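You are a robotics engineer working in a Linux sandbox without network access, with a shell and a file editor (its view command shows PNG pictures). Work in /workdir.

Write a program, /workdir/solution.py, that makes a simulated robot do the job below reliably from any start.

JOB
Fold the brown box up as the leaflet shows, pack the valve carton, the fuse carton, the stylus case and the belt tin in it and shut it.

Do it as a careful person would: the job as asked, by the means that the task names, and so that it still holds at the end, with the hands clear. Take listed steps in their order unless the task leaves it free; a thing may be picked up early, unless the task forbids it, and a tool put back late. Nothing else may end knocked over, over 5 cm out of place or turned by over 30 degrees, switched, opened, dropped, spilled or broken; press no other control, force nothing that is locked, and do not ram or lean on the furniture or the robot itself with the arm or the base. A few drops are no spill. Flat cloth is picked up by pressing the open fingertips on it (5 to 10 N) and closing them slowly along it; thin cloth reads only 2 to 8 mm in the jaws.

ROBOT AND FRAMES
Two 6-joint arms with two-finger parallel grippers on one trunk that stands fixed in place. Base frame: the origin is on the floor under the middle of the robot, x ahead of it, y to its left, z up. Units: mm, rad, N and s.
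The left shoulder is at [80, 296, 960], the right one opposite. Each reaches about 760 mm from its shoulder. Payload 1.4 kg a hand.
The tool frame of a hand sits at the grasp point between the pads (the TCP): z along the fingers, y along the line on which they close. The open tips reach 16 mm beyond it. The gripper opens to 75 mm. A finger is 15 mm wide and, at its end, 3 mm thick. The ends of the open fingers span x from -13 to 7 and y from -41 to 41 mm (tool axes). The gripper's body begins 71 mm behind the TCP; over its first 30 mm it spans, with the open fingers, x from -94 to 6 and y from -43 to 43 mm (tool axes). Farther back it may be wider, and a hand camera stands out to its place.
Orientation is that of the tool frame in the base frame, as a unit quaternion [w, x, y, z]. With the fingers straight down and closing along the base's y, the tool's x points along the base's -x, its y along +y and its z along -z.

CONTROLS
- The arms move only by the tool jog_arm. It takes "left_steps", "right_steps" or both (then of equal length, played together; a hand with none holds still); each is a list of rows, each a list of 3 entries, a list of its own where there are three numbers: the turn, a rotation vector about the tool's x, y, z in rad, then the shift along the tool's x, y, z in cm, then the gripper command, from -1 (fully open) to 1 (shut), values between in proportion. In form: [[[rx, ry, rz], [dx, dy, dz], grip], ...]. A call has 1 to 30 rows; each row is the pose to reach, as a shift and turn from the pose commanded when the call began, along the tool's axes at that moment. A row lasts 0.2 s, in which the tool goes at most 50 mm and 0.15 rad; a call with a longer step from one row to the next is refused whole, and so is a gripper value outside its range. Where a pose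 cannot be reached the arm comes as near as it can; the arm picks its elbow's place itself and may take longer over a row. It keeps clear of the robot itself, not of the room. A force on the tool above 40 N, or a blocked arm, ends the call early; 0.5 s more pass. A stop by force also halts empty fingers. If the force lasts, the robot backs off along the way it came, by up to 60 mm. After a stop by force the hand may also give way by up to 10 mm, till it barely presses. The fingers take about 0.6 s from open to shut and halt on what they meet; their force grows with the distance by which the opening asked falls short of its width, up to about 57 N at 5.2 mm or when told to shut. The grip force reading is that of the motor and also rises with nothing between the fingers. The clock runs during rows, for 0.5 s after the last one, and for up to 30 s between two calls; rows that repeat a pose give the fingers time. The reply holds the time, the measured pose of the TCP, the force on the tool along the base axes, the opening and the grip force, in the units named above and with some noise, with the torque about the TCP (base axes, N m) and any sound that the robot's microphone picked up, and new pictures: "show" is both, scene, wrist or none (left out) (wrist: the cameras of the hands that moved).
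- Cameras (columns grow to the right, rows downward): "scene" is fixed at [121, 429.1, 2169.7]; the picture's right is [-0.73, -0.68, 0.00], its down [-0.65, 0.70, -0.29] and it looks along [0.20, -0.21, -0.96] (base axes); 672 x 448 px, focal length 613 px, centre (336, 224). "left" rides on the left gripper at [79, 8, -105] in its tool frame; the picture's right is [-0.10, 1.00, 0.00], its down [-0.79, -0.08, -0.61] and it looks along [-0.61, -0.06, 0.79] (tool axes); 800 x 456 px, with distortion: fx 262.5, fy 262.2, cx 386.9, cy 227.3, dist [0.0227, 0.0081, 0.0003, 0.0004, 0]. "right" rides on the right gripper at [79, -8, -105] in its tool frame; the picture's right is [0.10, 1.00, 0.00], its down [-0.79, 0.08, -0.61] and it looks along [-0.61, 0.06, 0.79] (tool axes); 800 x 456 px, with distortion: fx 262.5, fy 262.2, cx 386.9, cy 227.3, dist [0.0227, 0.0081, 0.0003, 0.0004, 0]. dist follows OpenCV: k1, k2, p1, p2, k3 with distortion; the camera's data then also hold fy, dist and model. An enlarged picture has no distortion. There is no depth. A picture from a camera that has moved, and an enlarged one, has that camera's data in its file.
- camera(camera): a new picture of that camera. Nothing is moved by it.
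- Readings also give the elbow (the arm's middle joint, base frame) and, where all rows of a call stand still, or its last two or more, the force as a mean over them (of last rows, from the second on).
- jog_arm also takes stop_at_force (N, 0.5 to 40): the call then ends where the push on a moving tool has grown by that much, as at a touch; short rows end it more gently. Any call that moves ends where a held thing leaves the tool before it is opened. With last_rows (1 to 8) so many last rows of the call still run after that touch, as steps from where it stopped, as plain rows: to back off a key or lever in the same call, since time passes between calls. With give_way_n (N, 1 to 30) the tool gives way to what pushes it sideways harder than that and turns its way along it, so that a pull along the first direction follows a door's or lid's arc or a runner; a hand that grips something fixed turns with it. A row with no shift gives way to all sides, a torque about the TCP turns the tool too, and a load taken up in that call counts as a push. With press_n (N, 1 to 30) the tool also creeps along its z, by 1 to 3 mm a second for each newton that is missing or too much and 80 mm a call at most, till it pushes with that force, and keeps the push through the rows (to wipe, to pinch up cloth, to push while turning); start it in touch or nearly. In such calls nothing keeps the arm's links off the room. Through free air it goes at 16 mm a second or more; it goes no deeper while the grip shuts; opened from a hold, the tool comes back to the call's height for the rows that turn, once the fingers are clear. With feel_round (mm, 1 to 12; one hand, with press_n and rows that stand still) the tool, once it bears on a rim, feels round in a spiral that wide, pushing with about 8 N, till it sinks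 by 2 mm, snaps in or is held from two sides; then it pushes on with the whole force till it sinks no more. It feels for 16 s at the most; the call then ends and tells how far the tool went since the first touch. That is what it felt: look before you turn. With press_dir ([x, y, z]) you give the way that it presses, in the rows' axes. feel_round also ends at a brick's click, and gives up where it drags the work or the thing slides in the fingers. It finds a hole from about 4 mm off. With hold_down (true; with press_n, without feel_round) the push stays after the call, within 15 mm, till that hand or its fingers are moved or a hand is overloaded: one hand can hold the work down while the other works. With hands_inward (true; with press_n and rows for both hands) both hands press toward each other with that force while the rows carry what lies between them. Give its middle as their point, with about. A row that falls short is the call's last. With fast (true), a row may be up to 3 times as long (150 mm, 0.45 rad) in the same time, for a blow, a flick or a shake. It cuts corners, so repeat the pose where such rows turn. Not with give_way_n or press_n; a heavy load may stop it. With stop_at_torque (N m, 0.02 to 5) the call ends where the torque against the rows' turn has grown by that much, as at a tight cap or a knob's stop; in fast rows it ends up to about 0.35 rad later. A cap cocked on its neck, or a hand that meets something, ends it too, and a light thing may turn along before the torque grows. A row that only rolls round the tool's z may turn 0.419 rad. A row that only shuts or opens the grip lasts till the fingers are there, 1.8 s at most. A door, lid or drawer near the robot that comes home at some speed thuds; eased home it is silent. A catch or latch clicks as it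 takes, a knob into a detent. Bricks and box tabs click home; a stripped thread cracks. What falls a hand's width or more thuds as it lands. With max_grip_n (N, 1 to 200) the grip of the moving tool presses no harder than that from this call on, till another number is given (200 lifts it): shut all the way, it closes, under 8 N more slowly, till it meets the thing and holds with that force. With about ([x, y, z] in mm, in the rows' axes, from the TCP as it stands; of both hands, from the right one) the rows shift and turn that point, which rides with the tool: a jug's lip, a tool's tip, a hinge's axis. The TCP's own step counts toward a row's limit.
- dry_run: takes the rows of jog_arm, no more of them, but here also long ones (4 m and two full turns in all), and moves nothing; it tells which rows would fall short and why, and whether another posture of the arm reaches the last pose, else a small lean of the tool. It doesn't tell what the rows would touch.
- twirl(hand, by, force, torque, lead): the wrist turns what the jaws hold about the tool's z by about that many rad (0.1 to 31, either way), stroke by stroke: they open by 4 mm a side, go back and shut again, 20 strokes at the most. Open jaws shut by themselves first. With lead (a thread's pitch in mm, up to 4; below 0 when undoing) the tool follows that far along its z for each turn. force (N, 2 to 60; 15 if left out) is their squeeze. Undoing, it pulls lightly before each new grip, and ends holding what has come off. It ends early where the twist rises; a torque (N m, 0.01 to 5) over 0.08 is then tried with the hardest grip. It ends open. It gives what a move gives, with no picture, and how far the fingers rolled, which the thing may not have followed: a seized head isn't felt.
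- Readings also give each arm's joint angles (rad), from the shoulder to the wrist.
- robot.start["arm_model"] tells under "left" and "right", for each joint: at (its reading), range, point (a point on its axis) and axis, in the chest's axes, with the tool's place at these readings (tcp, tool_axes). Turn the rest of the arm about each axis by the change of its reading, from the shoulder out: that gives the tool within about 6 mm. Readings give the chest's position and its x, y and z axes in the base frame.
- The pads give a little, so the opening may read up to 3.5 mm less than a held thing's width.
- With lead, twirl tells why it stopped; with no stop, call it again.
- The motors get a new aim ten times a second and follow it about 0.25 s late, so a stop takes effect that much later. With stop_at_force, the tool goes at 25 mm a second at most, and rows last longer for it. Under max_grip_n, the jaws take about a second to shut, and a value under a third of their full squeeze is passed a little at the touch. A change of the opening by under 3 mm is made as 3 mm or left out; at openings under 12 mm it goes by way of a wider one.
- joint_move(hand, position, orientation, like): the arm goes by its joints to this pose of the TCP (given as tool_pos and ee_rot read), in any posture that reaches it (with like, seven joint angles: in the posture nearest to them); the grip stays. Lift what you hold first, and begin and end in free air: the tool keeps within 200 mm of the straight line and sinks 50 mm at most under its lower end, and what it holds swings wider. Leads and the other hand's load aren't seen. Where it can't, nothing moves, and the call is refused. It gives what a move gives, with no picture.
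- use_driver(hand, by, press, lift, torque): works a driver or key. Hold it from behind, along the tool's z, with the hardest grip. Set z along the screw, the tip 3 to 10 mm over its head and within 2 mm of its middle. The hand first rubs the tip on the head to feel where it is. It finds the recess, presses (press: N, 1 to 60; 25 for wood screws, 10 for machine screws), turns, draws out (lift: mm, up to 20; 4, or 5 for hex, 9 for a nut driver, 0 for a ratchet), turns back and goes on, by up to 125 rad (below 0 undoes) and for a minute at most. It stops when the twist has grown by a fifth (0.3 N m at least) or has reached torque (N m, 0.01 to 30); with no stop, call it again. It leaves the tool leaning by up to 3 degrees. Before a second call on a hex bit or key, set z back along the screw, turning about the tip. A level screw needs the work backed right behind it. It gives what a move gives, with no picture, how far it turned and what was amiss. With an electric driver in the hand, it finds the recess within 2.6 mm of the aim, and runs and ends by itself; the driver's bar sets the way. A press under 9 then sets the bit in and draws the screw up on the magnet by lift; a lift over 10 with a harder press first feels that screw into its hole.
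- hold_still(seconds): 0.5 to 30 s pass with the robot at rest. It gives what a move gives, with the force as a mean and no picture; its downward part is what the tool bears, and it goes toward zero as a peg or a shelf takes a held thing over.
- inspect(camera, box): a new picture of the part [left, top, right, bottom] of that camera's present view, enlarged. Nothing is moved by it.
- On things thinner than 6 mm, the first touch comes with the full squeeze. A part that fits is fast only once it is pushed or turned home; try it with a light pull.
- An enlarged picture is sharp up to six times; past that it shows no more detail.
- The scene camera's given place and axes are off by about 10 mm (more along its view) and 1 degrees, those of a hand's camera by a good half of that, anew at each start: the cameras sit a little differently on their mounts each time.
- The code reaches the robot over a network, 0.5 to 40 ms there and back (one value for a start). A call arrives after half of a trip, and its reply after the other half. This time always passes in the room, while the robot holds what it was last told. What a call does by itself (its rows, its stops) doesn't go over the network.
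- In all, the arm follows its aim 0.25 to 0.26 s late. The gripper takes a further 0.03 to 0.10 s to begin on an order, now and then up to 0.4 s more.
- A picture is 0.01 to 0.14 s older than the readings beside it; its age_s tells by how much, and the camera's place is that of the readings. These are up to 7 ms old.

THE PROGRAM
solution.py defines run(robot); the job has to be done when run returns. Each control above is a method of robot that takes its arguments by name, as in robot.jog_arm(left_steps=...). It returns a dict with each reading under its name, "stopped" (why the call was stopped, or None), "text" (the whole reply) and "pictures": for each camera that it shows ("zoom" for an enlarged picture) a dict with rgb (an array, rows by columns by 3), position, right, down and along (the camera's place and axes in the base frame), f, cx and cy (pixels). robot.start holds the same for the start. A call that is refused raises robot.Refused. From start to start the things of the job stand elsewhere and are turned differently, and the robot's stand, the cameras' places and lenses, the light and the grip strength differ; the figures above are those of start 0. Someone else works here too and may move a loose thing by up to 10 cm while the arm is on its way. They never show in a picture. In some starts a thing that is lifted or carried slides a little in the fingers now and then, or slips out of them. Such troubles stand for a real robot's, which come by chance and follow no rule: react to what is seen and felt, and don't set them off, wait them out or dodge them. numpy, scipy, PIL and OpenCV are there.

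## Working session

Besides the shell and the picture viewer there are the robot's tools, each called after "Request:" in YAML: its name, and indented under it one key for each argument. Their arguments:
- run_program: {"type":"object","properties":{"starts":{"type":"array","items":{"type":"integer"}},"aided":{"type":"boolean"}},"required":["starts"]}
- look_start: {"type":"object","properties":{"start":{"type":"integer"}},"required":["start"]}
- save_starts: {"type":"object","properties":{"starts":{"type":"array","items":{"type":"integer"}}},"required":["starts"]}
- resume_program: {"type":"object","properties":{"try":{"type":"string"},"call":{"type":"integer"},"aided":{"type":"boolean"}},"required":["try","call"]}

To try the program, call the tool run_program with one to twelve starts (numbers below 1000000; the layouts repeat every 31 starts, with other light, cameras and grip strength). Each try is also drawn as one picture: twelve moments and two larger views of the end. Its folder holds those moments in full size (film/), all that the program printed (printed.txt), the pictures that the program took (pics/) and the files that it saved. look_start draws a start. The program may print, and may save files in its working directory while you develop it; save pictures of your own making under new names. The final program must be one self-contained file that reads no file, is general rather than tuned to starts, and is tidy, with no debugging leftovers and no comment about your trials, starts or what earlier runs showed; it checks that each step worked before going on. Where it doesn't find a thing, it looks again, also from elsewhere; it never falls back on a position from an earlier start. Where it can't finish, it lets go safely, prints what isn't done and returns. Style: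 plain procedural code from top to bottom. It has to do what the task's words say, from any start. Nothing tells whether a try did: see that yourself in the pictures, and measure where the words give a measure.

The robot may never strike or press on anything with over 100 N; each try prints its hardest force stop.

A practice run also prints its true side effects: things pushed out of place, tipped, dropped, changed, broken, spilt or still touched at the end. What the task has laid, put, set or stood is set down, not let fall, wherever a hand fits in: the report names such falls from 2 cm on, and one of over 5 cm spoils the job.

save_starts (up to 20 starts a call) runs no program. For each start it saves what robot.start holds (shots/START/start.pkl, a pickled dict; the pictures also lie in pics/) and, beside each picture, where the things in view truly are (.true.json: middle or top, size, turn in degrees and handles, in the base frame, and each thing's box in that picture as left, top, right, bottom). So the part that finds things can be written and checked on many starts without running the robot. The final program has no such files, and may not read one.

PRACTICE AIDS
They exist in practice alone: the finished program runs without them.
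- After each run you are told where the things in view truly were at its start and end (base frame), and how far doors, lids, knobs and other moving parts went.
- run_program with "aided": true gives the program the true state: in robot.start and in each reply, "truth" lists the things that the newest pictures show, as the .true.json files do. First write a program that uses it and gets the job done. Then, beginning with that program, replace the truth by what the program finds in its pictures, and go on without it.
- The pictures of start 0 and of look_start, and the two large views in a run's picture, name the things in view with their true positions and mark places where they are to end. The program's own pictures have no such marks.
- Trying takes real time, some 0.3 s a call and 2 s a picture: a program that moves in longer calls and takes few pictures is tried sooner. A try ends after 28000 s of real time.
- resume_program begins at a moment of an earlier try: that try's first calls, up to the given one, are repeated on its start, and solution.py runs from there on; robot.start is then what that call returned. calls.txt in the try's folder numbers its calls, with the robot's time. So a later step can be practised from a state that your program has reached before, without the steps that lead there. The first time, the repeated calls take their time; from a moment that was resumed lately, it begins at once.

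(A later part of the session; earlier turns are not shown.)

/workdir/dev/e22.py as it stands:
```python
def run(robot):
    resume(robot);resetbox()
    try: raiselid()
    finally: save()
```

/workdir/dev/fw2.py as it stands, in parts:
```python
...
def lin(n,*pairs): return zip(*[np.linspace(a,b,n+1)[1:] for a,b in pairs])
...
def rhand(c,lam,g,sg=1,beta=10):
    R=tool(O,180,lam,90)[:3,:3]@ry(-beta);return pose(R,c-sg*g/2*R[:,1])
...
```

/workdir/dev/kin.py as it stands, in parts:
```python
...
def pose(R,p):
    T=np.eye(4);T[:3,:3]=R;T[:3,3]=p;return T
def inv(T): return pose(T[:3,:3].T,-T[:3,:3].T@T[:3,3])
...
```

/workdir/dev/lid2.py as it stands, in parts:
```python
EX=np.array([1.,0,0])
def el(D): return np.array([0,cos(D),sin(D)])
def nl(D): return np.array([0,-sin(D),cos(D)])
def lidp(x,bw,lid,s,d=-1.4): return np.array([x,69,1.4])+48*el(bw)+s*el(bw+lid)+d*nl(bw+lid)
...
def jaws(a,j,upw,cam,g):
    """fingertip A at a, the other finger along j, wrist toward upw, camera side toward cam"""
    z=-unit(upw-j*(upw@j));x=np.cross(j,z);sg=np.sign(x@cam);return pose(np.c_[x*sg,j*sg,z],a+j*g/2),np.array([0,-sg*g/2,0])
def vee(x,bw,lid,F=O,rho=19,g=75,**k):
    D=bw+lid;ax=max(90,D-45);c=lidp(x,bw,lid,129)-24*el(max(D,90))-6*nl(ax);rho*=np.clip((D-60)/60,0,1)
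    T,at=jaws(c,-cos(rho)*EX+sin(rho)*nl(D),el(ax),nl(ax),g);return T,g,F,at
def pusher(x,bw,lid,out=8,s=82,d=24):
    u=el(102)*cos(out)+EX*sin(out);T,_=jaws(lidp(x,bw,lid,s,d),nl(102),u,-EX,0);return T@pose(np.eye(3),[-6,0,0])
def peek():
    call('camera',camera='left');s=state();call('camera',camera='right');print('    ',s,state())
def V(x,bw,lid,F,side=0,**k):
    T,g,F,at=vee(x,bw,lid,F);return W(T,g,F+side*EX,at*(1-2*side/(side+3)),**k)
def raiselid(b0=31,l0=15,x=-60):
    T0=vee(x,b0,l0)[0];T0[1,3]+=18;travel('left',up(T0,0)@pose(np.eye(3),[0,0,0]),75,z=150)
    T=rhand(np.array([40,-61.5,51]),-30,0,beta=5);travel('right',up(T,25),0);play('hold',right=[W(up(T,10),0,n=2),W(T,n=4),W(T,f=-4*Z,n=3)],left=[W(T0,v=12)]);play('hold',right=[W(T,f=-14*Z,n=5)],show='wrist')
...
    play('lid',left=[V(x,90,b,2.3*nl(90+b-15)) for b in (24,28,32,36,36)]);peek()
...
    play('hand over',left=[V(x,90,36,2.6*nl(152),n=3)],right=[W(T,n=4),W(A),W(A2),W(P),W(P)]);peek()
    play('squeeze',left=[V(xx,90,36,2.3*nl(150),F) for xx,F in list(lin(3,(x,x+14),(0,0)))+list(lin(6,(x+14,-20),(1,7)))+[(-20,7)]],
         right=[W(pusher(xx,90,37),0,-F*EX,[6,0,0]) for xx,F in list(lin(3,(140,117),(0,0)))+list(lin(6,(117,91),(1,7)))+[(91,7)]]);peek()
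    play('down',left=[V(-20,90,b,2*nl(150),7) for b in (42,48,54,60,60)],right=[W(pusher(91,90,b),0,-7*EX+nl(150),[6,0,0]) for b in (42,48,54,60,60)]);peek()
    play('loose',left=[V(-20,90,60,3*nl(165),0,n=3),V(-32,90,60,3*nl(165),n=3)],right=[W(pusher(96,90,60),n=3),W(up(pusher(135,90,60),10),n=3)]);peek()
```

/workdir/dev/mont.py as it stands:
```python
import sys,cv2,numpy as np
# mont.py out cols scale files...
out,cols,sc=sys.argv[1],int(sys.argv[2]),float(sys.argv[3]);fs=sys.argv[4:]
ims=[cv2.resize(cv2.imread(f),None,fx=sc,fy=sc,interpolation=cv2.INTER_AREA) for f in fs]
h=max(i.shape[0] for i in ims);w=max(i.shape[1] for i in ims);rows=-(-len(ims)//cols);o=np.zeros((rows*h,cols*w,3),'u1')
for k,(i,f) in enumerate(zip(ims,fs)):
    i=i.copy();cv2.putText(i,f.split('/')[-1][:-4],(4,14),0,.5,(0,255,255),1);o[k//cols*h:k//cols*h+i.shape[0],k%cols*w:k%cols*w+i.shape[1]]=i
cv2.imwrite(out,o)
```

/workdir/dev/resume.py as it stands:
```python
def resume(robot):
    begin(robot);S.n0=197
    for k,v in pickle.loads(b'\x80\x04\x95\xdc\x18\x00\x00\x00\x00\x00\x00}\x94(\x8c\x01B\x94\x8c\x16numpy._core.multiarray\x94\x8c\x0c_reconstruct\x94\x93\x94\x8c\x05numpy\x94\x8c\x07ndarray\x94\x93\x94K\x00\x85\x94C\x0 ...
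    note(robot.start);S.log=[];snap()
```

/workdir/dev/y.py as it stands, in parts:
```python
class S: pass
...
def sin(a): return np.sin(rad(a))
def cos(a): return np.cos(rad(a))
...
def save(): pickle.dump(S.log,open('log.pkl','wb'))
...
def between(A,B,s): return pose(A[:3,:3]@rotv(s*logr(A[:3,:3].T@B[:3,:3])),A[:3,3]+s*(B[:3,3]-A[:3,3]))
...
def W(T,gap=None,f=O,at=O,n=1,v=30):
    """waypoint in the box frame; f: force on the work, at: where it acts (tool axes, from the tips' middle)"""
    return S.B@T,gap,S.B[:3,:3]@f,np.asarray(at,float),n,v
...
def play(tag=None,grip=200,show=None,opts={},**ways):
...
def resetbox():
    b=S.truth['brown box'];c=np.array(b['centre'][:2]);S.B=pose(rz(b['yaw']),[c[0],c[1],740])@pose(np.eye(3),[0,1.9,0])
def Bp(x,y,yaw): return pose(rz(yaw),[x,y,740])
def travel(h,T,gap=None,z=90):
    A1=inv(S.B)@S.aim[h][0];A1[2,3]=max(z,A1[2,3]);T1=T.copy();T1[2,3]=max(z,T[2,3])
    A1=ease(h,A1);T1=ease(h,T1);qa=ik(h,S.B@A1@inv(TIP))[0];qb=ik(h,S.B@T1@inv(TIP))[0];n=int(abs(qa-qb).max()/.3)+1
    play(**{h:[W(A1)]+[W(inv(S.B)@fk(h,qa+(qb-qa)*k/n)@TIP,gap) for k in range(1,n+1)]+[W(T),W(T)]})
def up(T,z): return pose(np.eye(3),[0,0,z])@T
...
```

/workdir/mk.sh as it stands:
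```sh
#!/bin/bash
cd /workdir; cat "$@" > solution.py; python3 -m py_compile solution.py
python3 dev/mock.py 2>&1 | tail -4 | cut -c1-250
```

Request:
resume_program:
  try: "048_start2"
  call: 197
  aided: true

```text
start 2: the program ran to its end; ended at 452 s after 22 calls; force stops 0; side effects: spares box lid is still touched; picture: runs/051_start2/film.png
truly, at the start (base frame, mm): brown box middle [432.0, 160.0, 741.0], turned 8.0 degrees; valve carton middle [302.0, -117.0, 762.0], turned -84.0 degrees; brown box inside top [432.0, 162.0, 743.0], turned 8.0 degrees; fuse carton middle [371.0, -142.0, 762.0], turned -99.0 degrees; stylus case middle [442.0, -107.0, 760.0], turned -78.0 degrees; belt tin middle [516.0, -137.0, 759.0], turned -90.0 degrees; brown box left side middle [313.0, 143.0, 741.0], turned to 0.0 degrees (shut 90.0, open 0.0); brown box left front ear middle [327.0, 49.0, 741.0], turned to -0.0 degrees (shut 90.0, open 0.0); brown box left back ear middle [300.0, 235.0, 741.0], turned to 0.0 degrees (shut 90.0, open 0.0); brown box front wall middle [446.0, 68.0, 741.0], turned to -0.0 degrees (shut 90.0, open 0.0); brown box wall top middle [449.0, 40.0, 741.0], turned to -0.0 degrees (shut 90.0, open 0.0); brown box back wall middle [419.0, 252.0, 741.0], turned to -0.0 degrees (shut 90.0, open 0.0); brown box inner wall middle [453.0, 14.0, 741.0], turned to -0.0 degrees (shut 90.0, open 0.0); brown box left lid wing middle [298.0, 327.0, 741.0], turned to 0.0 degrees (shut 90.0, open 0.0); putty tin middle [520.0, -375.0, 757.0], turned -100.0 degrees; brown box lid middle [407.0, 339.0, 741.0], turned to -0.0 degrees (shut 90.0, open 0.0)
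truly, at the end (base frame, mm): brown box middle [306.0, 30.0, 742.0], turned 1.0 degrees; valve carton middle [302.0, -117.0, 762.0], turned -84.0 degrees; brown box inside top [306.0, 31.0, 743.0], turned 1.0 degrees; fuse carton middle [371.0, -142.0, 762.0], turned -99.0 degrees; stylus case middle [442.0, -107.0, 760.0], turned -78.0 degrees; belt tin middle [516.0, -137.0, 759.0], turned -90.0 degrees; brown box lid middle [305.0, 118.0, 849.0], turned to 27.3 degrees (shut 90.0, open 0.0); brown box right side middle [403.0, 31.0, 766.0], turned to 88.8 degrees (shut 90.0, open 0.0); brown box right front ear middle [375.0, -35.0, 766.0], turned to 89.6 degrees (shut 90.0, open 0.0); brown box back wall middle [305.0, 109.0, 763.0], turned to 63.9 degrees (shut 90.0, open 0.0); brown box left lid wing middle [200.0, 105.0, 851.0], turned to 42.5 degrees (shut 90.0, open 0.0); brown box left back ear middle [235.0, 96.0, 766.0], turned to 87.4 degrees (shut 90.0, open 0.0); brown box lid flap middle [305.0, 101.0, 924.0], turned to 51.8 degrees (shut 90.0, open 0.0); brown box right lid wing middle [410.0, 107.0, 851.0], turned to 43.2 degrees (shut 90.0, open 0.0); brown box wall top middle [307.0, -36.0, 790.0], turned to 81.4 degrees (shut 90.0, open 0.0); brown box right back ear middle [375.0, 97.0, 766.0], turned to 87.4 degrees (shut 90.0, open 0.0)
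truly, parts that move: brown box left side turns from 90 (shut) to 0 (open) degrees: 0 at the start, 0 to 88.9 on the way, 88.8 at the end; brown box left front ear turns from 90 (shut) to 0 (open) degrees: -0 at the start, -0 to 89.6 on the way, 89.6 at the end; brown box left back ear turns from 90 (shut) to 0 (open) degrees: 0 at the start, 0 to 88.3 on the way, 87.4 at the end; brown box front wall turns from 90 (shut) to 0 (open) degrees: -0 at the start, -0 to 89.5 on the way, 89.5 at the end; brown box wall top turns from 90 (shut) to 0 (open) degrees: -0 at the start, -0 to 81.4 on the way, 81.4 at the end; brown box back wall turns from 90 (shut) to 0 (open) degrees: -0 at the start, -0 to 74.8 on the way, 63.9 at the end; brown box inner wall turns from 90 (shut) to 0 (open) degrees: -0 at the start, -0 to 97.7 on the way, 97.7 at the end; brown box left lid wing turns from 90 (shut) to 0 (open) degrees: 0 at the start, 0 to 42.5 on the way, 42.5 at the end
#200 hold R d[  4.  -16.8 -17.5] F[0 1 1] g0.0/38 L d[-1.9 -1.2 -3.7] F[-3 -5 -1] g75.1/0  LS89 RS89 LF90 RB83 FW90 WT81 IW98 LID15 LW42 FL52 box365,120,741,y-51,t0
#201 hold R d[ 17.1 -57.9 -52.8] F[ 2 -3  4] g0.0/38  LB83
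#202 raise L d[-0.8 -7.6 -0.2] F[-1  1  0] g75.1/0  LB87 LID28 box319,76,741,y-37,t0
      
#205 lid L d[-3.6 -8.7 -2.8] F[1 0 1] g75.1/0  BW67 box313,78,742,y-31,t0
      
#208 hand over L d[-6.2 -7.5 -4.4] F[1 1 0] g75.1/0 R d[-0.1 -1.7 -0.3] F[ 0 -3  0] g0.0/38  RB86 BW51 LID22 RW43 box308,30,741,y0,t0
      
#211 squeeze L d[25.9  1.3  9.4] F[-2  0  0] g75.1/0 R d[-37.1  -7.1   6. ] F[0 2 0] g0.0/39  RF90 BW66 LID26 box324,47,746,y-12,t4
      
#214 down L d[34.2  0.5 19.6] F[0 2 0] g75.1/0 R d[-36.4 -11.8   2.7] F[1 0 1] g0.0/39  RB88 BW75 LID32 box314,37,741,y-5,t0
      
#217 loose L d[-11.4  -6.5  -8.4] F[ 2 -1 -4] g75.1/0 R d[ 0.  -1.3 -1.8] F[-1 -1 -1] g0.0/38  BW64 LID27 box306,30,742,y1,t0
```

```bash
cd /workdir && ls runs/051_start2/pics | grep png | tr '\n' ' '; ls runs/051_start2/film | tr '\n' ' '; head -206 runs/051_start2/calls.txt | tail -10; python3 - <<'EOF'
import pickle,numpy as np
L=pickle.load(open('/workdir/runs/051_start2/log.pkl','rb'))
for i,d in enumerate(L[:5]):
    b=d['truth']['brown box'];print(i,b['centre'],b['yaw'],d['B'][:3,3],d['r']['right_tool_pos'],d['r']['right_contact_force'],d['aim']['right'][0][:3,3])
EOF
python3 dev/mont.py pics/m.png 2 0.9 $(ls runs/051_start2/pics/*right.png | head -2) $(ls runs/051_start2/film/*.png | sed -n '2p;4p')
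```

```text
247_left.png 247_scene.png 251_right.png 253_left.png 254_right.png 256_left.png 257_right.png 259_left.png 260_right.png 263_left.png 264_right.png 266_left.png 267_right.png 269_left.png 270_right.png 00_422s.png 01_422s.png 02_425s.png 03_425s.png 04_425s.png 05_425s.png 06_448s.png 07_448s.png 08_448s.png 09_448s.png 10_452s.png 11_452s.png 197 424.6 s jog_arm
198 429.7 s jog_arm
199 433.4 s jog_arm
200 435.8 s jog_arm
201 437.5 s jog_arm
202 440.3 s jog_arm
203 440.3 s camera
204 440.4 s camera
205 441.9 s jog_arm
206 441.9 s camera
0 [356.0, 116.0, 741.0] -54.0 [350. 120. 740.] [382.6, -237.6, 908.9] [-0.1, 0.2, -0.5] [ 385.83229691 -232.51346441  890.        ]
1 [365.0, 120.0, 741.0] -51.0 [357.53713229 117.11679198 740.        ] [382.6, -237.6, 908.9] [0.0, 1.0, -0.2] [ 385.83229691 -232.51346441  890.        ]
2 [365.0, 120.0, 741.0] -51.0 [357.53713229 117.11679198 740.        ] [324.1, 41.8, 828.5] [-0.7, -2.9, 2.2] [331.29399723  48.60731919 816.        ]
3 [365.0, 120.0, 741.0] -51.0 [357.53713229 117.11679198 740.        ] [315.1, 31.3, 788.1] [0.8, 0.5, 0.9] [331.29399723  48.60731919 791.        ]
4 [365.0, 120.0, 741.0] -51.0 [357.53713229 117.11679198 740.        ] [290.1, -0.8, 753.9] [-1.7, -3.3, 4.4] [331.29399723  48.60731919 791.        ]
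```

View /workdir/pics/m.png

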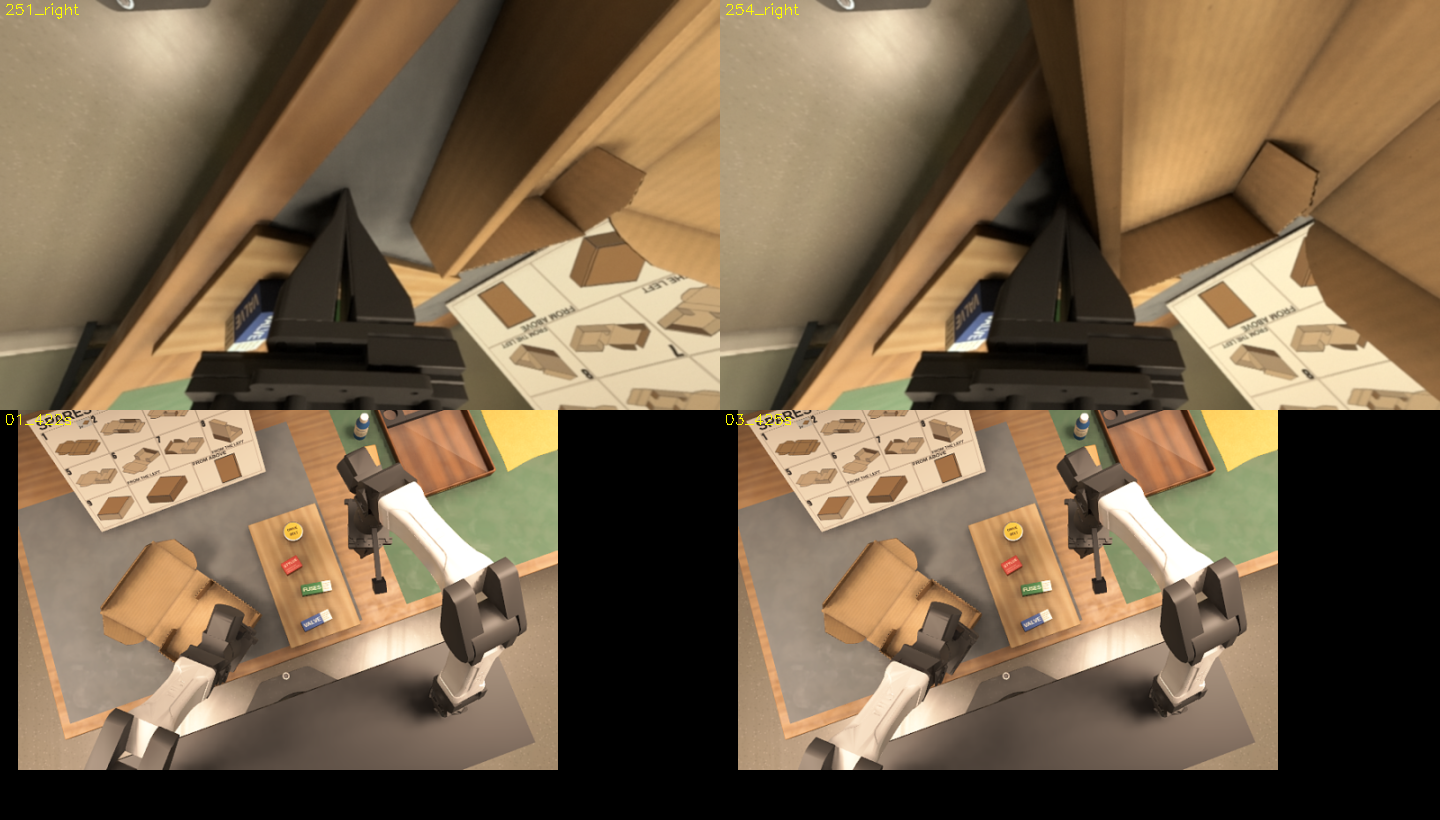

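```bash
cd /workdir && sed -i 's/,75,z=150)/,75,z=185)/' dev/lid2.py && ./mk.sh dev/kin.py dev/y.py dev/ops2.py dev/fw2.py dev/lid2.py dev/resume.py dev/e22.py
```

```text
mock ok 10 calls 107 rows
```

Request:
resume_program:
  try: "048_start2"
  call: 197
  aided: true

```text
start 2: the program ran to its end; ended at 452 s after 22 calls; force stops 0; side effects: spares box left dust is still touched; spares box lid is still touched; picture: runs/052_start2/film.png
truly, at the start (base frame, mm): brown box middle [432.0, 160.0, 741.0], turned 8.0 degrees; valve carton middle [302.0, -117.0, 762.0], turned -84.0 degrees; brown box inside top [432.0, 162.0, 743.0], turned 8.0 degrees; fuse carton middle [371.0, -142.0, 762.0], turned -99.0 degrees; stylus case middle [442.0, -107.0, 760.0], turned -78.0 degrees; belt tin middle [516.0, -137.0, 759.0], turned -90.0 degrees; brown box left side middle [313.0, 143.0, 741.0], turned to 0.0 degrees (shut 90.0, open 0.0); brown box left front ear middle [327.0, 49.0, 741.0], turned to -0.0 degrees (shut 90.0, open 0.0); brown box left back ear middle [300.0, 235.0, 741.0], turned to 0.0 degrees (shut 90.0, open 0.0); brown box front wall middle [446.0, 68.0, 741.0], turned to -0.0 degrees (shut 90.0, open 0.0); brown box wall top middle [449.0, 40.0, 741.0], turned to -0.0 degrees (shut 90.0, open 0.0); brown box back wall middle [419.0, 252.0, 741.0], turned to -0.0 degrees (shut 90.0, open 0.0); brown box inner wall middle [453.0, 14.0, 741.0], turned to -0.0 degrees (shut 90.0, open 0.0); brown box left lid wing middle [298.0, 327.0, 741.0], turned to 0.0 degrees (shut 90.0, open 0.0); putty tin middle [520.0, -375.0, 757.0], turned -100.0 degrees; brown box lid middle [407.0, 339.0, 741.0], turned to -0.0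 degrees (shut 90.0, open 0.0)
truly, at the end (base frame, mm): brown box middle [259.0, 58.0, 742.0], turned -20.0 degrees; valve carton middle [302.0, -117.0, 762.0], turned -84.0 degrees; brown box inside top [260.0, 59.0, 743.0], turned -20.0 degrees; fuse carton middle [371.0, -142.0, 762.0], turned -99.0 degrees; stylus case middle [442.0, -107.0, 760.0], turned -78.0 degrees; belt tin middle [516.0, -138.0, 759.0], turned -90.0 degrees; brown box lid middle [284.0, 131.0, 850.0], turned to 30.8 degrees (shut 90.0, open 0.0); brown box back wall middle [286.0, 131.0, 764.0], turned to 67.4 degrees (shut 90.0, open 0.0); brown box lid flap middle [274.0, 106.0, 923.0], turned to 52.5 degrees (shut 90.0, open 0.0); brown box left back ear middle [216.0, 144.0, 766.0], turned to 87.7 degrees (shut 90.0, open 0.0); brown box left lid wing middle [181.0, 156.0, 850.0], turned to 42.3 degrees (shut 90.0, open 0.0); brown box right lid wing middle [380.0, 84.0, 853.0], turned to 39.4 degrees (shut 90.0, open 0.0); brown box right side middle [350.0, 24.0, 767.0], turned to 88.8 degrees (shut 90.0, open 0.0); brown box right back ear middle [347.0, 96.0, 768.0], turned to 87.7 degrees (shut 90.0, open 0.0); brown box right front ear middle [300.0, -28.0, 767.0], turned to 89.6 degrees (shut 90.0, open 0.0); order board middle [416.0, -128.0, 745.0], turned -90.0 degrees
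truly, parts that move: brown box left side turns from 90 (shut) to 0 (open) degrees: 0 at the start, 0 to 88.9 on the way, 88.8 at the end; brown box left front ear turns from 90 (shut) to 0 (open) degrees: -0 at the start, -0 to 89.6 on the way, 89.6 at the end; brown box left back ear turns from 90 (shut) to 0 (open) degrees: 0 at the start, 0 to 88.3 on the way, 87.7 at the end; brown box front wall turns from 90 (shut) to 0 (open) degrees: -0 at the start, -0 to 89.5 on the way, 89.4 at the end; brown box wall top turns from 90 (shut) to 0 (open) degrees: -0 at the start, -0 to 83 on the way, 83 at the end; brown box back wall turns from 90 (shut) to 0 (open) degrees: -0 at the start, -0 to 74 on the way, 67.4 at the end; brown box inner wall turns from 90 (shut) to 0 (open) degrees: -0 at the start, -0 to 97.7 on the way, 96.1 at the end; brown box left lid wing turns from 90 (shut) to 0 (open) degrees: 0 at the start, 0 to 42.5 on the way, 42.3 at the end
#200 hold R d[ 1.5 -3.1 -4.2] F[0 0 3] g0.0/38 L d[-1.  -0.8 -2.6] F[-2 -1  0] g75.1/0  LS89 RS89 LF90 RB83 FW90 WT81 IW98 LID16 LW42 FL55 box355,115,741,y-54,t0
#201 hold R d[ 2.3 -3.7 -9.5] F[-1 -1 10] g0.0/38 
#202 raise L d[-2.3 -9.6 -1. ] F[2 3 1] g75.1/0  RB86 WT83 IW96 BW48 LID22 box280,65,746,y-26,t3
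      
#205 lid L d[-3.7 -9.6 -2.6] F[1 2 1] g75.1/0  LB86 BW54 LID25 box274,61,744,y-23,t2
      
#208 hand over L d[-6.1 -9.7 -4.9] F[1 1 0] g75.1/0 R d[-0.4 -1.5  0.6] F[-1 -3  0] g0.0/38  RW43
      
#211 squeeze L d[27.7  2.  10.2] F[-1  0  0] g75.1/0 R d[-37.4  -7.5   5.6] F[1 2 0] g0.0/39  RF90 BW61 box292,70,750,y-33,t7
      
#214 down L d[28.7  1.2 15.4] F[1 2 0] g75.1/0 R d[-36.6 -12.    2.5] F[0 0 1] g0.0/39  LB88 RB88 BW74 LID27 RW39 box272,61,745,y-23,t3
      
#217 loose L d[-7.2 -5.1 -6.7] F[2 0 0] g75.1/0 R d[ 0.  -0.9 -1.5] F[ 0 -1 -1] g0.0/39  BW67 LID31 FL52 box259,58,742,y-20,t1
```

```bash
cd /workdir && python3 - <<'EOF'
s=open('dev/lid2.py').read()
s=s.replace("[40,-61.5,51]),-30","[-5,-61.5,51]),-25").replace("W(T,f=-14*Z,n=5)],show='wrist')","W(T,f=np.array([0,2,-22.]),n=6)])")
s=s.replace("""    play('raise',left=[V(x,a,b,F*nl(max(90,a+b-20))) for a,b,F in list(lin(10,(b0,88),(l0,20),(1,2)))]);peek()""","""    R=[V(x,a,b,F*nl(max(90,a+b-20))) for a,b,F in list(lin(12,(b0,88),(l0,24),(2,2.4)))]
    for k in (0,4,8):play('raise',left=R[k:k+4]);peek()""").replace("(24,28,32,36,36)","(28,32,36,36)")
open('dev/lid2.py','w').write(s)
EOF
./mk.sh dev/kin.py dev/y.py dev/ops2.py dev/fw2.py dev/lid2.py dev/resume.py dev/e22.py
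```

```text
mock ok 12 calls 107 rows
```

Request:
resume_program:
  try: "048_start2"
  call: 197
  aided: true

```text
start 2: the program crashed; ended at 438 s after 4 calls; force stops 0; side effects: spares box roll is still touched; spares box inner is still touched; picture: runs/053_start2/film.png
truly, at the start (base frame, mm): brown box middle [432.0, 160.0, 741.0], turned 8.0 degrees; valve carton middle [302.0, -117.0, 762.0], turned -84.0 degrees; brown box inside top [432.0, 162.0, 743.0], turned 8.0 degrees; fuse carton middle [371.0, -142.0, 762.0], turned -99.0 degrees; stylus case middle [442.0, -107.0, 760.0], turned -78.0 degrees; belt tin middle [516.0, -137.0, 759.0], turned -90.0 degrees; brown box left side middle [313.0, 143.0, 741.0], turned to 0.0 degrees (shut 90.0, open 0.0); brown box left front ear middle [327.0, 49.0, 741.0], turned to -0.0 degrees (shut 90.0, open 0.0); brown box left back ear middle [300.0, 235.0, 741.0], turned to 0.0 degrees (shut 90.0, open 0.0); brown box front wall middle [446.0, 68.0, 741.0], turned to -0.0 degrees (shut 90.0, open 0.0); brown box wall top middle [449.0, 40.0, 741.0], turned to -0.0 degrees (shut 90.0, open 0.0); brown box back wall middle [419.0, 252.0, 741.0], turned to -0.0 degrees (shut 90.0, open 0.0); brown box inner wall middle [453.0, 14.0, 741.0], turned to -0.0 degrees (shut 90.0, open 0.0); brown box left lid wing middle [298.0, 327.0, 741.0], turned to 0.0 degrees (shut 90.0, open 0.0); putty tin middle [520.0, -375.0, 757.0], turned -100.0 degrees; brown box lid middle [407.0, 339.0, 741.0], turned to -0.0 degrees (shut 90.0, open 0.0)
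truly, at the end (base frame, mm): brown box middle [355.0, 115.0, 741.0], turned -54.0 degrees; valve carton middle [302.0, -117.0, 762.0], turned -84.0 degrees; brown box inside top [357.0, 116.0, 743.0], turned -54.0 degrees; fuse carton middle [371.0, -142.0, 762.0], turned -99.0 degrees; stylus case middle [442.0, -107.0, 760.0], turned -78.0 degrees; belt tin middle [516.0, -137.0, 759.0], turned -90.0 degrees; brown box wall top middle [302.0, 76.0, 790.0], turned to 81.8 degrees (shut 90.0, open 0.0); brown box inner wall middle [305.0, 78.0, 767.0], turned to 97.3 degrees (shut 90.0, open 0.0); brown box front wall middle [299.0, 74.0, 766.0], turned to 89.5 degrees (shut 90.0, open 0.0); brown box left front ear middle [262.0, 131.0, 766.0], turned to 89.6 degrees (shut 90.0, open 0.0); brown box left lid wing middle [411.0, 286.0, 825.0], turned to 42.5 degrees (shut 90.0, open 0.0); brown box lid flap middle [510.0, 228.0, 881.0], turned to 55.2 degrees (shut 90.0, open 0.0); brown box left side middle [298.0, 193.0, 766.0], turned to 88.9 degrees (shut 90.0, open 0.0); brown box lid middle [479.0, 205.0, 814.0], turned to 15.7 degrees (shut 90.0, open 0.0); brown box right side middle [412.0, 37.0, 766.0], turned to 88.9 degrees (shut 90.0, open 0.0); brown box left back ear middle [370.0, 212.0, 766.0], turned to 83.3 degrees (shut 90.0, open 0.0)
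truly, parts that move: brown box left side turns from 90 (shut) to 0 (open) degrees: 0 at the start, 0 to 88.9 on the way, 88.9 at the end; brown box left front ear turns from 90 (shut) to 0 (open) degrees: -0 at the start, -0 to 89.6 on the way, 89.6 at the end; brown box left back ear turns from 90 (shut) to 0 (open) degrees: 0 at the start, 0 to 83.3 on the way, 83.3 at the end; brown box front wall turns from 90 (shut) to 0 (open) degrees: -0 at the start, -0 to 89.5 on the way, 89.5 at the end; brown box wall top turns from 90 (shut) to 0 (open) degrees: -0 at the start, -0 to 81.8 on the way, 81.8 at the end; brown box back wall turns from 90 (shut) to 0 (open) degrees: -0 at the start, -0 to 32.2 on the way, 32.2 at the end; brown box inner wall turns from 90 (shut) to 0 (open) degrees: -0 at the start, -0 to 97.7 on the way, 97.3 at the end; brown box left lid wing turns from 90 (shut) to 0 (open) degrees: 0 at the start, 0 to 42.5 on the way, 42.5 at the end
#200 hold R d[ 1.  -2.3 -5. ] F[ 2 -1  3] g0.0/38 L d[-0.8 -1.2 -2.4] F[0 0 1] g75.1/0  LS89 RS89 LF90 LB83 FW90 WT82 IW98 LID16 LW42 FL55 box355,115,741,y-54,t0
   right hand out of reach, approached as far as the arm can row 3 (row 3: the arm would meet the robot's body; short by 6.0 mm and 0.017 rad)
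Traceback (most recent call last):
  File "solution.py", line 284, in run
    try: raiselid()
         ~~~~~~~~^^
  File "solution.py", line 268, in raiselid
    T=rhand(np.array([-5,-61.5,51]),-25,0,beta=5);travel('right',up(T,25),0);play('hold',right=[W(up(T,10),0,n=2),W(T,n=4),W(T,f=-4*Z,n=3)],left=[W(T0,v=12)]);play('hold',right=[W(T,f=np.array([0,2,-22.]),n=6)])
                                                                                                                                                               ~~~~^^^^^^^^^^^^^^^^^^^^^^^^^^^^^^^^^^^^^^^^^^^^^^^^
  File "solution.py", line 98, in play
    if any('out of reach' in kk for kk in r):raise RuntimeError('short')
                                             ^^^^^^^^^^^^^^^^^^^^^^^^^^^
RuntimeError: short
```

```bash
cd /workdir && python3 dev/res.py 048_start2 195 138 && cat > dev/e22.py <<'EOF'
def run(robot):
    resume(robot)
    try:
        T=rhand(np.array([0,-65.5,26]),0,0,beta=20);A=S.B;B=Bp(392,130,-45);play('carry',left=[W(inv(A)@between(A,B,k/14)@T) for k in range(1,15)]);S.B=B
        play('let',left=[W(T,n=2),W(T,30,n=3),W(up(T,45),v=15)],show='wrist');resetbox()
        raiselid()
    finally: save()
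EOF
sed -i 's/ax=max(90,D-45)/ax=max(95,D-40)/; s/24\*el(max(D,90))/24*el(max(D,95))/; s/\[-5,-61.5,51\]),-25/[5,-61.5,51]),-25/; s/0,2,-22\./0,2,-20./' dev/lid2.py
./mk.sh dev/kin.py dev/y.py dev/ops2.py dev/fw2.py dev/lid2.py dev/resume.py dev/e22.py
```

```text
mock ok 14 calls 128 rows
```

Request:
resume_program:
  try: "048_start2"
  call: 195
  aided: true

```text
start 2: the program ran to its end; ended at 453 s after 30 calls; force stops 0; side effects: spares box lid is still touched; picture: runs/054_start2/film.png
truly, at the start (base frame, mm): brown box middle [432.0, 160.0, 741.0], turned 8.0 degrees; valve carton middle [302.0, -117.0, 762.0], turned -84.0 degrees; brown box inside top [432.0, 162.0, 743.0], turned 8.0 degrees; fuse carton middle [371.0, -142.0, 762.0], turned -99.0 degrees; stylus case middle [442.0, -107.0, 760.0], turned -78.0 degrees; belt tin middle [516.0, -137.0, 759.0], turned -90.0 degrees; brown box left side middle [313.0, 143.0, 741.0], turned to 0.0 degrees (shut 90.0, open 0.0); brown box left front ear middle [327.0, 49.0, 741.0], turned to -0.0 degrees (shut 90.0, open 0.0); brown box left back ear middle [300.0, 235.0, 741.0], turned to 0.0 degrees (shut 90.0, open 0.0); brown box front wall middle [446.0, 68.0, 741.0], turned to -0.0 degrees (shut 90.0, open 0.0); brown box wall top middle [449.0, 40.0, 741.0], turned to -0.0 degrees (shut 90.0, open 0.0); brown box back wall middle [419.0, 252.0, 741.0], turned to -0.0 degrees (shut 90.0, open 0.0); brown box inner wall middle [453.0, 14.0, 741.0], turned to -0.0 degrees (shut 90.0, open 0.0); brown box left lid wing middle [298.0, 327.0, 741.0], turned to 0.0 degrees (shut 90.0, open 0.0); putty tin middle [520.0, -375.0, 757.0], turned -100.0 degrees; brown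 box lid middle [407.0, 339.0, 741.0], turned to -0.0 degrees (shut 90.0, open 0.0)
truly, at the end (base frame, mm): brown box middle [340.0, 40.0, 742.0], turned -7.0 degrees; valve carton middle [302.0, -117.0, 762.0], turned -84.0 degrees; brown box inside top [341.0, 41.0, 743.0], turned -7.0 degrees; fuse carton middle [371.0, -142.0, 762.0], turned -99.0 degrees; stylus case middle [442.0, -107.0, 760.0], turned -78.0 degrees; belt tin middle [516.0, -137.0, 759.0], turned -90.0 degrees; brown box lid middle [350.0, 117.0, 850.0], turned to 27.1 degrees (shut 90.0, open 0.0); brown box left lid wing middle [244.0, 117.0, 852.0], turned to 42.5 degrees (shut 90.0, open 0.0); brown box right side middle [437.0, 28.0, 766.0], turned to 89.4 degrees (shut 90.0, open 0.0); brown box right lid wing middle [454.0, 94.0, 852.0], turned to 36.6 degrees (shut 90.0, open 0.0); brown box back wall middle [350.0, 117.0, 764.0], turned to 69.8 degrees (shut 90.0, open 0.0); brown box left back ear middle [279.0, 114.0, 766.0], turned to 88.1 degrees (shut 90.0, open 0.0); brown box lid flap middle [347.0, 92.0, 923.0], turned to 54.8 degrees (shut 90.0, open 0.0); brown box right front ear middle [400.0, -34.0, 766.0], turned to 89.6 degrees (shut 90.0, open 0.0); brown box right back ear middle [418.0, 98.0, 766.0], turned to 88.1 degrees (shut 90.0, open 0.0); brown box left side middle [244.0, 51.0, 766.0], turned to 89.4 degrees (shut 90.0, open 0.0)
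truly, parts that move: brown box left side turns from 90 (shut) to 0 (open) degrees: 0 at the start, 0 to 91.3 on the way, 89.4 at the end; brown box left front ear turns from 90 (shut) to 0 (open) degrees: -0 at the start, -0 to 90.2 on the way, 90.1 at the end; brown box left back ear turns from 90 (shut) to 0 (open) degrees: 0 at the start, 0 to 89.3 on the way, 88.1 at the end; brown box front wall turns from 90 (shut) to 0 (open) degrees: -0 at the start, -0 to 90.6 on the way, 89.4 at the end; brown box wall top turns from 90 (shut) to 0 (open) degrees: -0 at the start, -0 to 91.1 on the way, 91.1 at the end; brown box back wall turns from 90 (shut) to 0 (open) degrees: -0 at the start, -0.3 to 86.1 on the way, 69.8 at the end; brown box inner wall turns from 90 (shut) to 0 (open) degrees: -0 at the start, -0 to 99.8 on the way, 88 at the end; brown box left lid wing turns from 90 (shut) to 0 (open) degrees: 0 at the start, 0 to 86.7 on the way, 42.5 at the end
#196 carry L d[-1.8 -2.   3.4] F[ 2 -4  0] g8.9/50  LS89 RS89 LB84 RF90 RB84 FW90 WT82 IW99 BW33 box394,125,747,y-45,t3
#197 let L d[0.5 0.1 1.3] F[ 0  0 -2] g29.6/0  LF90 box394,127,741,y-44,t0
#200 hold R d[-0.5 -2.4 -2.3] F[0 0 7] g0.0/38 L d[-0.7 -0.7 -1.5] F[0 0 0] g75.1/0  LID16 LW42 FL55
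#201 hold R d[ 0.6 -4.3 -6.2] F[ 0 -5 21] g0.0/39  WT89 IW90
#202 raise L d[ 0.1 -9.4 -0.5] F[ 0  1 -1] g75.1/0  LB86 LID25
      
#205 raise L d[ 0.7 -9.1 -1.5] F[4 6 1] g75.1/0  LB88 RB88 BW67 LID27
      
#208 raise L d[ 0.3 -7.5 -0.4] F[4 4 2] g75.1/0  WT91 IW88 BW84 LID33
      
#211 lid L d[-0.3 -5.6 -1.3] F[1 2 1] g75.1/0  LID38 RW43
      
#214 hand over L d[-1.4 -4.8 -2.3] F[ 0 -1  0] g75.1/0 R d[-1.6 -5.7 -7.6] F[-2 -3  0] g0.0/39  BW59 LID23 box354,52,741,y-15,t0
      
#217 squeeze L d[26.5 -0.5 10.6] F[-2  0  0] g75.1/0 R d[-43.9  -5.8   1.3] F[ -2 -10   0] g0.0/38  BW66 LID25 box358,55,744,y-18,t2
      
#220 down L d[37.5 -0.2 20.7] F[1 1 2] g75.1/0 R d[-43.1 -10.6  -1.1] F[-2 -5  0] g0.0/39  BW74 LID33 RW37 box355,52,741,y-15,t0
      
#223 loose L d[-9.5 -6.1 -8.6] F[ 3  0 -1] g75.1/0 R d[ 1.4 -1.4 -0.1] F[-3 -7 -1] g0.0/38  BW70 LID27 box340,40,742,y-7,t0
```

```bash
cd /workdir
python3 dev/res.py 054_start2 197 195 && python3 - <<'EOF'
s=open('dev/lid2.py').read()
a=s.index('def vee');b=s.index('def pusher')
s=s[:a]+'''def vee(x,bw,lid,F=O,rho=32,g=75,fl=55):
    D=bw+lid;c=lidp(x,bw,lid,129,0)+12*el(D+fl)-1.4*nl(D+fl)+[0,6*max(0,sin(D+fl)),0];ax=np.clip(D-35,88,105)
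    T,at=jaws(c,-cos(rho)*EX-sin(rho)*el(ax),el(ax),nl(ax),g);return T,g,F,at
'''+s[b:]
a=s.index('def raiselid')
s=s[:a]+'''def raiselid(b0=31,l0=16,x=-70):
    T0=vee(x,b0,l0)[0];T0[1,3]+=18;travel('left',T0,75,z=200)
    T=rhand(np.array([-5,-61.5,51]),-25,0,beta=5);travel('right',up(T,25),0);play(right=[W(up(T,10),0,n=2),W(T,n=4),W(T,f=-4*Z,n=3)]);play('hold',right=[W(T,f=np.array([0,2,-20.]),n=6)])
    R=[V(x,a,b,F*nl(a+b+32)) for a,b,F in list(lin(12,(b0,90),(l0,30),(2.4,3)))]
    for k in (0,6):play('raise',left=R[k:k+6]);peek()
    play('lid',left=[V(x,90,b,3*nl(165)) for b in (33,35,35)]);peek()
    P=pusher(140,90,37);A=T@pose(np.eye(3),[0,0,-15]);A2=A.copy();A2[0,3]=140
    play('let go',left=[V(x,90,35,3*nl(175),n=3)],right=[W(T,n=5),W(A)]);peek()
    play('hand over',right=[W(A2),W(P),W(P)]);peek()
    play('squeeze',left=[V(xx,90,35,2.3*nl(175),F) for xx,F in list(lin(3,(x,x+14),(0,1)))+list(lin(6,(x+14,-27),(1,7)))+[(-27,7)]],
         right=[W(pusher(xx,90,37),0,-F*EX,[6,0,0]) for xx,F in list(lin(3,(140,117),(0,0)))+list(lin(6,(117,91),(1,7)))+[(91,7)]]);peek()
    play('down',left=[V(-27,90,b,2*nl(170),7) for b in (42,48,54,60,60)],right=[W(pusher(91,90,b),0,-7*EX+nl(150),[6,0,0]) for b in (42,48,54,60,60)]);peek()
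    play('loose',left=[V(-27,90,60,3*nl(175),0,n=3),V(-37,90,60,3*nl(175),n=3)],right=[W(pusher(96,90,60),n=3),W(up(pusher(135,90,60),10),n=3)]);peek()
'''
open('dev/lid2.py','w').write(s)
EOF
cat > dev/e22.py <<'EOF'
def run(robot):
    resume(robot);resetbox()
    try: raiselid()
    finally: save()
EOF
./mk.sh dev/kin.py dev/y.py dev/ops2.py dev/fw2.py dev/lid2.py dev/resume.py dev/e22.py
```

```text
mock ok 12 calls 111 rows
```

Request:
resume_program:
  try: "054_start2"
  call: 197
  aided: true

```text
start 2: the program ran to its end; ended at 453 s after 28 calls; force stops 0; side effects: spares box flap is still touched; spares box lid is still touched; picture: runs/055_start2/film.png
truly, at the start (base frame, mm): brown box middle [432.0, 160.0, 741.0], turned 8.0 degrees; valve carton middle [302.0, -117.0, 762.0], turned -84.0 degrees; brown box inside top [432.0, 162.0, 743.0], turned 8.0 degrees; fuse carton middle [371.0, -142.0, 762.0], turned -99.0 degrees; stylus case middle [442.0, -107.0, 760.0], turned -78.0 degrees; belt tin middle [516.0, -137.0, 759.0], turned -90.0 degrees; brown box left side middle [313.0, 143.0, 741.0], turned to 0.0 degrees (shut 90.0, open 0.0); brown box left front ear middle [327.0, 49.0, 741.0], turned to -0.0 degrees (shut 90.0, open 0.0); brown box left back ear middle [300.0, 235.0, 741.0], turned to 0.0 degrees (shut 90.0, open 0.0); brown box front wall middle [446.0, 68.0, 741.0], turned to -0.0 degrees (shut 90.0, open 0.0); brown box wall top middle [449.0, 40.0, 741.0], turned to -0.0 degrees (shut 90.0, open 0.0); brown box back wall middle [419.0, 252.0, 741.0], turned to -0.0 degrees (shut 90.0, open 0.0); brown box inner wall middle [453.0, 14.0, 741.0], turned to -0.0 degrees (shut 90.0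, open 0.0); brown box left lid wing middle [298.0, 327.0, 741.0], turned to 0.0 degrees (shut 90.0, open 0.0); putty tin middle [520.0, -375.0, 757.0], turned -100.0 degrees; brown box lid middle [407.0, 339.0, 741.0], turned to -0.0 degrees (shut 90.0, open 0.0)
truly, at the end (base frame, mm): brown box middle [254.0, 72.0, 742.0], turned -34.0 degrees; valve carton middle [302.0, -117.0, 762.0], turned -84.0 degrees; brown box inside top [255.0, 73.0, 743.0], turned -34.0 degrees; fuse carton middle [371.0, -142.0, 762.0], turned -99.0 degrees; stylus case middle [442.0, -107.0, 760.0], turned -78.0 degrees; belt tin middle [516.0, -137.0, 759.0], turned -90.0 degrees; brown box lid middle [292.0, 129.0, 851.0], turned to 27.0 degrees (shut 90.0, open 0.0); brown box back wall middle [296.0, 134.0, 765.0], turned to 74.6 degrees (shut 90.0, open 0.0); brown box left back ear middle [233.0, 166.0, 766.0], turned to 88.3 degrees (shut 90.0, open 0.0); brown box left lid wing middle [198.0, 178.0, 851.0], turned to 42.8 degrees (shut 90.0, open 0.0); brown box lid flap middle [274.0, 103.0, 921.0], turned to 54.5 degrees (shut 90.0, open 0.0); brown box right back ear middle [349.0, 87.0, 767.0], turned to 88.3 degrees (shut 90.0, open 0.0); brown box right lid wing middle [371.0, 59.0, 852.0], turned to 43.4 degrees (shut 90.0, open 0.0); brown box left side middle [174.0, 127.0, 765.0], turned to 88.9 degrees (shut 90.0, open 0.0); brown box right side middle [334.0, 17.0, 767.0], turned to 88.9 degrees (shut 90.0, open 0.0); brown box wall top middle [216.0, 17.0, 790.0], turned to 84.8 degrees (shut 90.0, open 0.0)
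truly, parts that move: brown box left side turns from 90 (shut) to 0 (open) degrees: 0 at the start, 0 to 88.9 on the way, 88.9 at the end; brown box left front ear turns from 90 (shut) to 0 (open) degrees: -0 at the start, -0 to 89.8 on the way, 89.6 at the end; brown box left back ear turns from 90 (shut) to 0 (open) degrees: 0 at the start, 0 to 89.9 on the way, 88.3 at the end; brown box front wall turns from 90 (shut) to 0 (open) degrees: -0 at the start, -0 to 90.2 on the way, 89.4 at the end; brown box wall top turns from 90 (shut) to 0 (open) degrees: -0 at the start, -0 to 84.8 on the way, 84.8 at the end; brown box back wall turns from 90 (shut) to 0 (open) degrees: -0 at the start, -0 to 90.4 on the way, 74.6 at the end; brown box inner wall turns from 90 (shut) to 0 (open) degrees: -0 at the start, -0 to 99 on the way, 94.3 at the end; brown box left lid wing turns from 90 (shut) to 0 (open) degrees: 0 at the start, 0 to 42.9 on the way, 42.8 at the end
#201 hold R d[  2.6   0.7 -16.6] F[-1  2 12] g0.0/38  LS89 RS89 LF90 LB83 FW89 WT85 IW94 LID16 LW42 FL55 box393,125,742,y-44,t0
#202 raise L d[-1.5 -9.  -3.2] F[2 7 1] g75.1/0  BW62 LID27
      
#205 raise L d[-5.4 -4.5 -5.8] F[2 4 0] g75.1/0  BW90 LID38 RW43 box393,125,743,y-44,t2
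      
#208 lid L d[-2.5  0.1 -3.7] F[0 2 1] g75.1/0  LID40
      
#211 let go L d[-3.1  0.8 -4.2] F[1 0 2] g75.1/0 R d[ 2.5 -1.8 -1.7] F[ 1  5 -1] g0.0/39  box389,122,741,y-44,t0
      
#214 hand over R d[ 0.  -3.7 -2.5] F[-3 -7  1] g0.0/39  LB90 RB90
      
#217 squeeze L d[18.5  6.  12.4] F[-1  0  0] g75.1/0 R d[-41.9  -1.9   6.6] F[1 6 0] g0.0/39  RF90 RB88 BW65 LID24 box287,76,742,y-42,t0
      
#220 down L d[28.9  2.8 23.3] F[0 1 2] g75.1/0 R d[-42.9  -9.5  -1.7] F[-1  2  0] g0.0/39  BW76 LID29 box281,77,741,y-42,t0
      
#223 loose L d[-11.9  -1.3  -9.4] F[ 5  0 -2] g75.1/0 R d[-0.4 -0.9 -0.2] F[ -5 -12   0] g0.0/39  LB88 BW75 LID27 box254,72,742,y-34,t1
```

```bash
cd /workdir && ls runs/055_start2/pics | grep png | tr '\n' ' '; python3 dev/mont.py pics/m.png 2 0.9 $(ls runs/055_start2/pics/*left.png | sed -n '6p;7p') $(ls runs/055_start2/pics/*right.png | sed -n '5p;6p')
```

```text
246_left.png 253_left.png 254_right.png 256_left.png 257_right.png 259_left.png 260_right.png 262_left.png 263_right.png 265_left.png 266_right.png 268_left.png 269_right.png 271_left.png 272_right.png 274_left.png 275_right.png 
```

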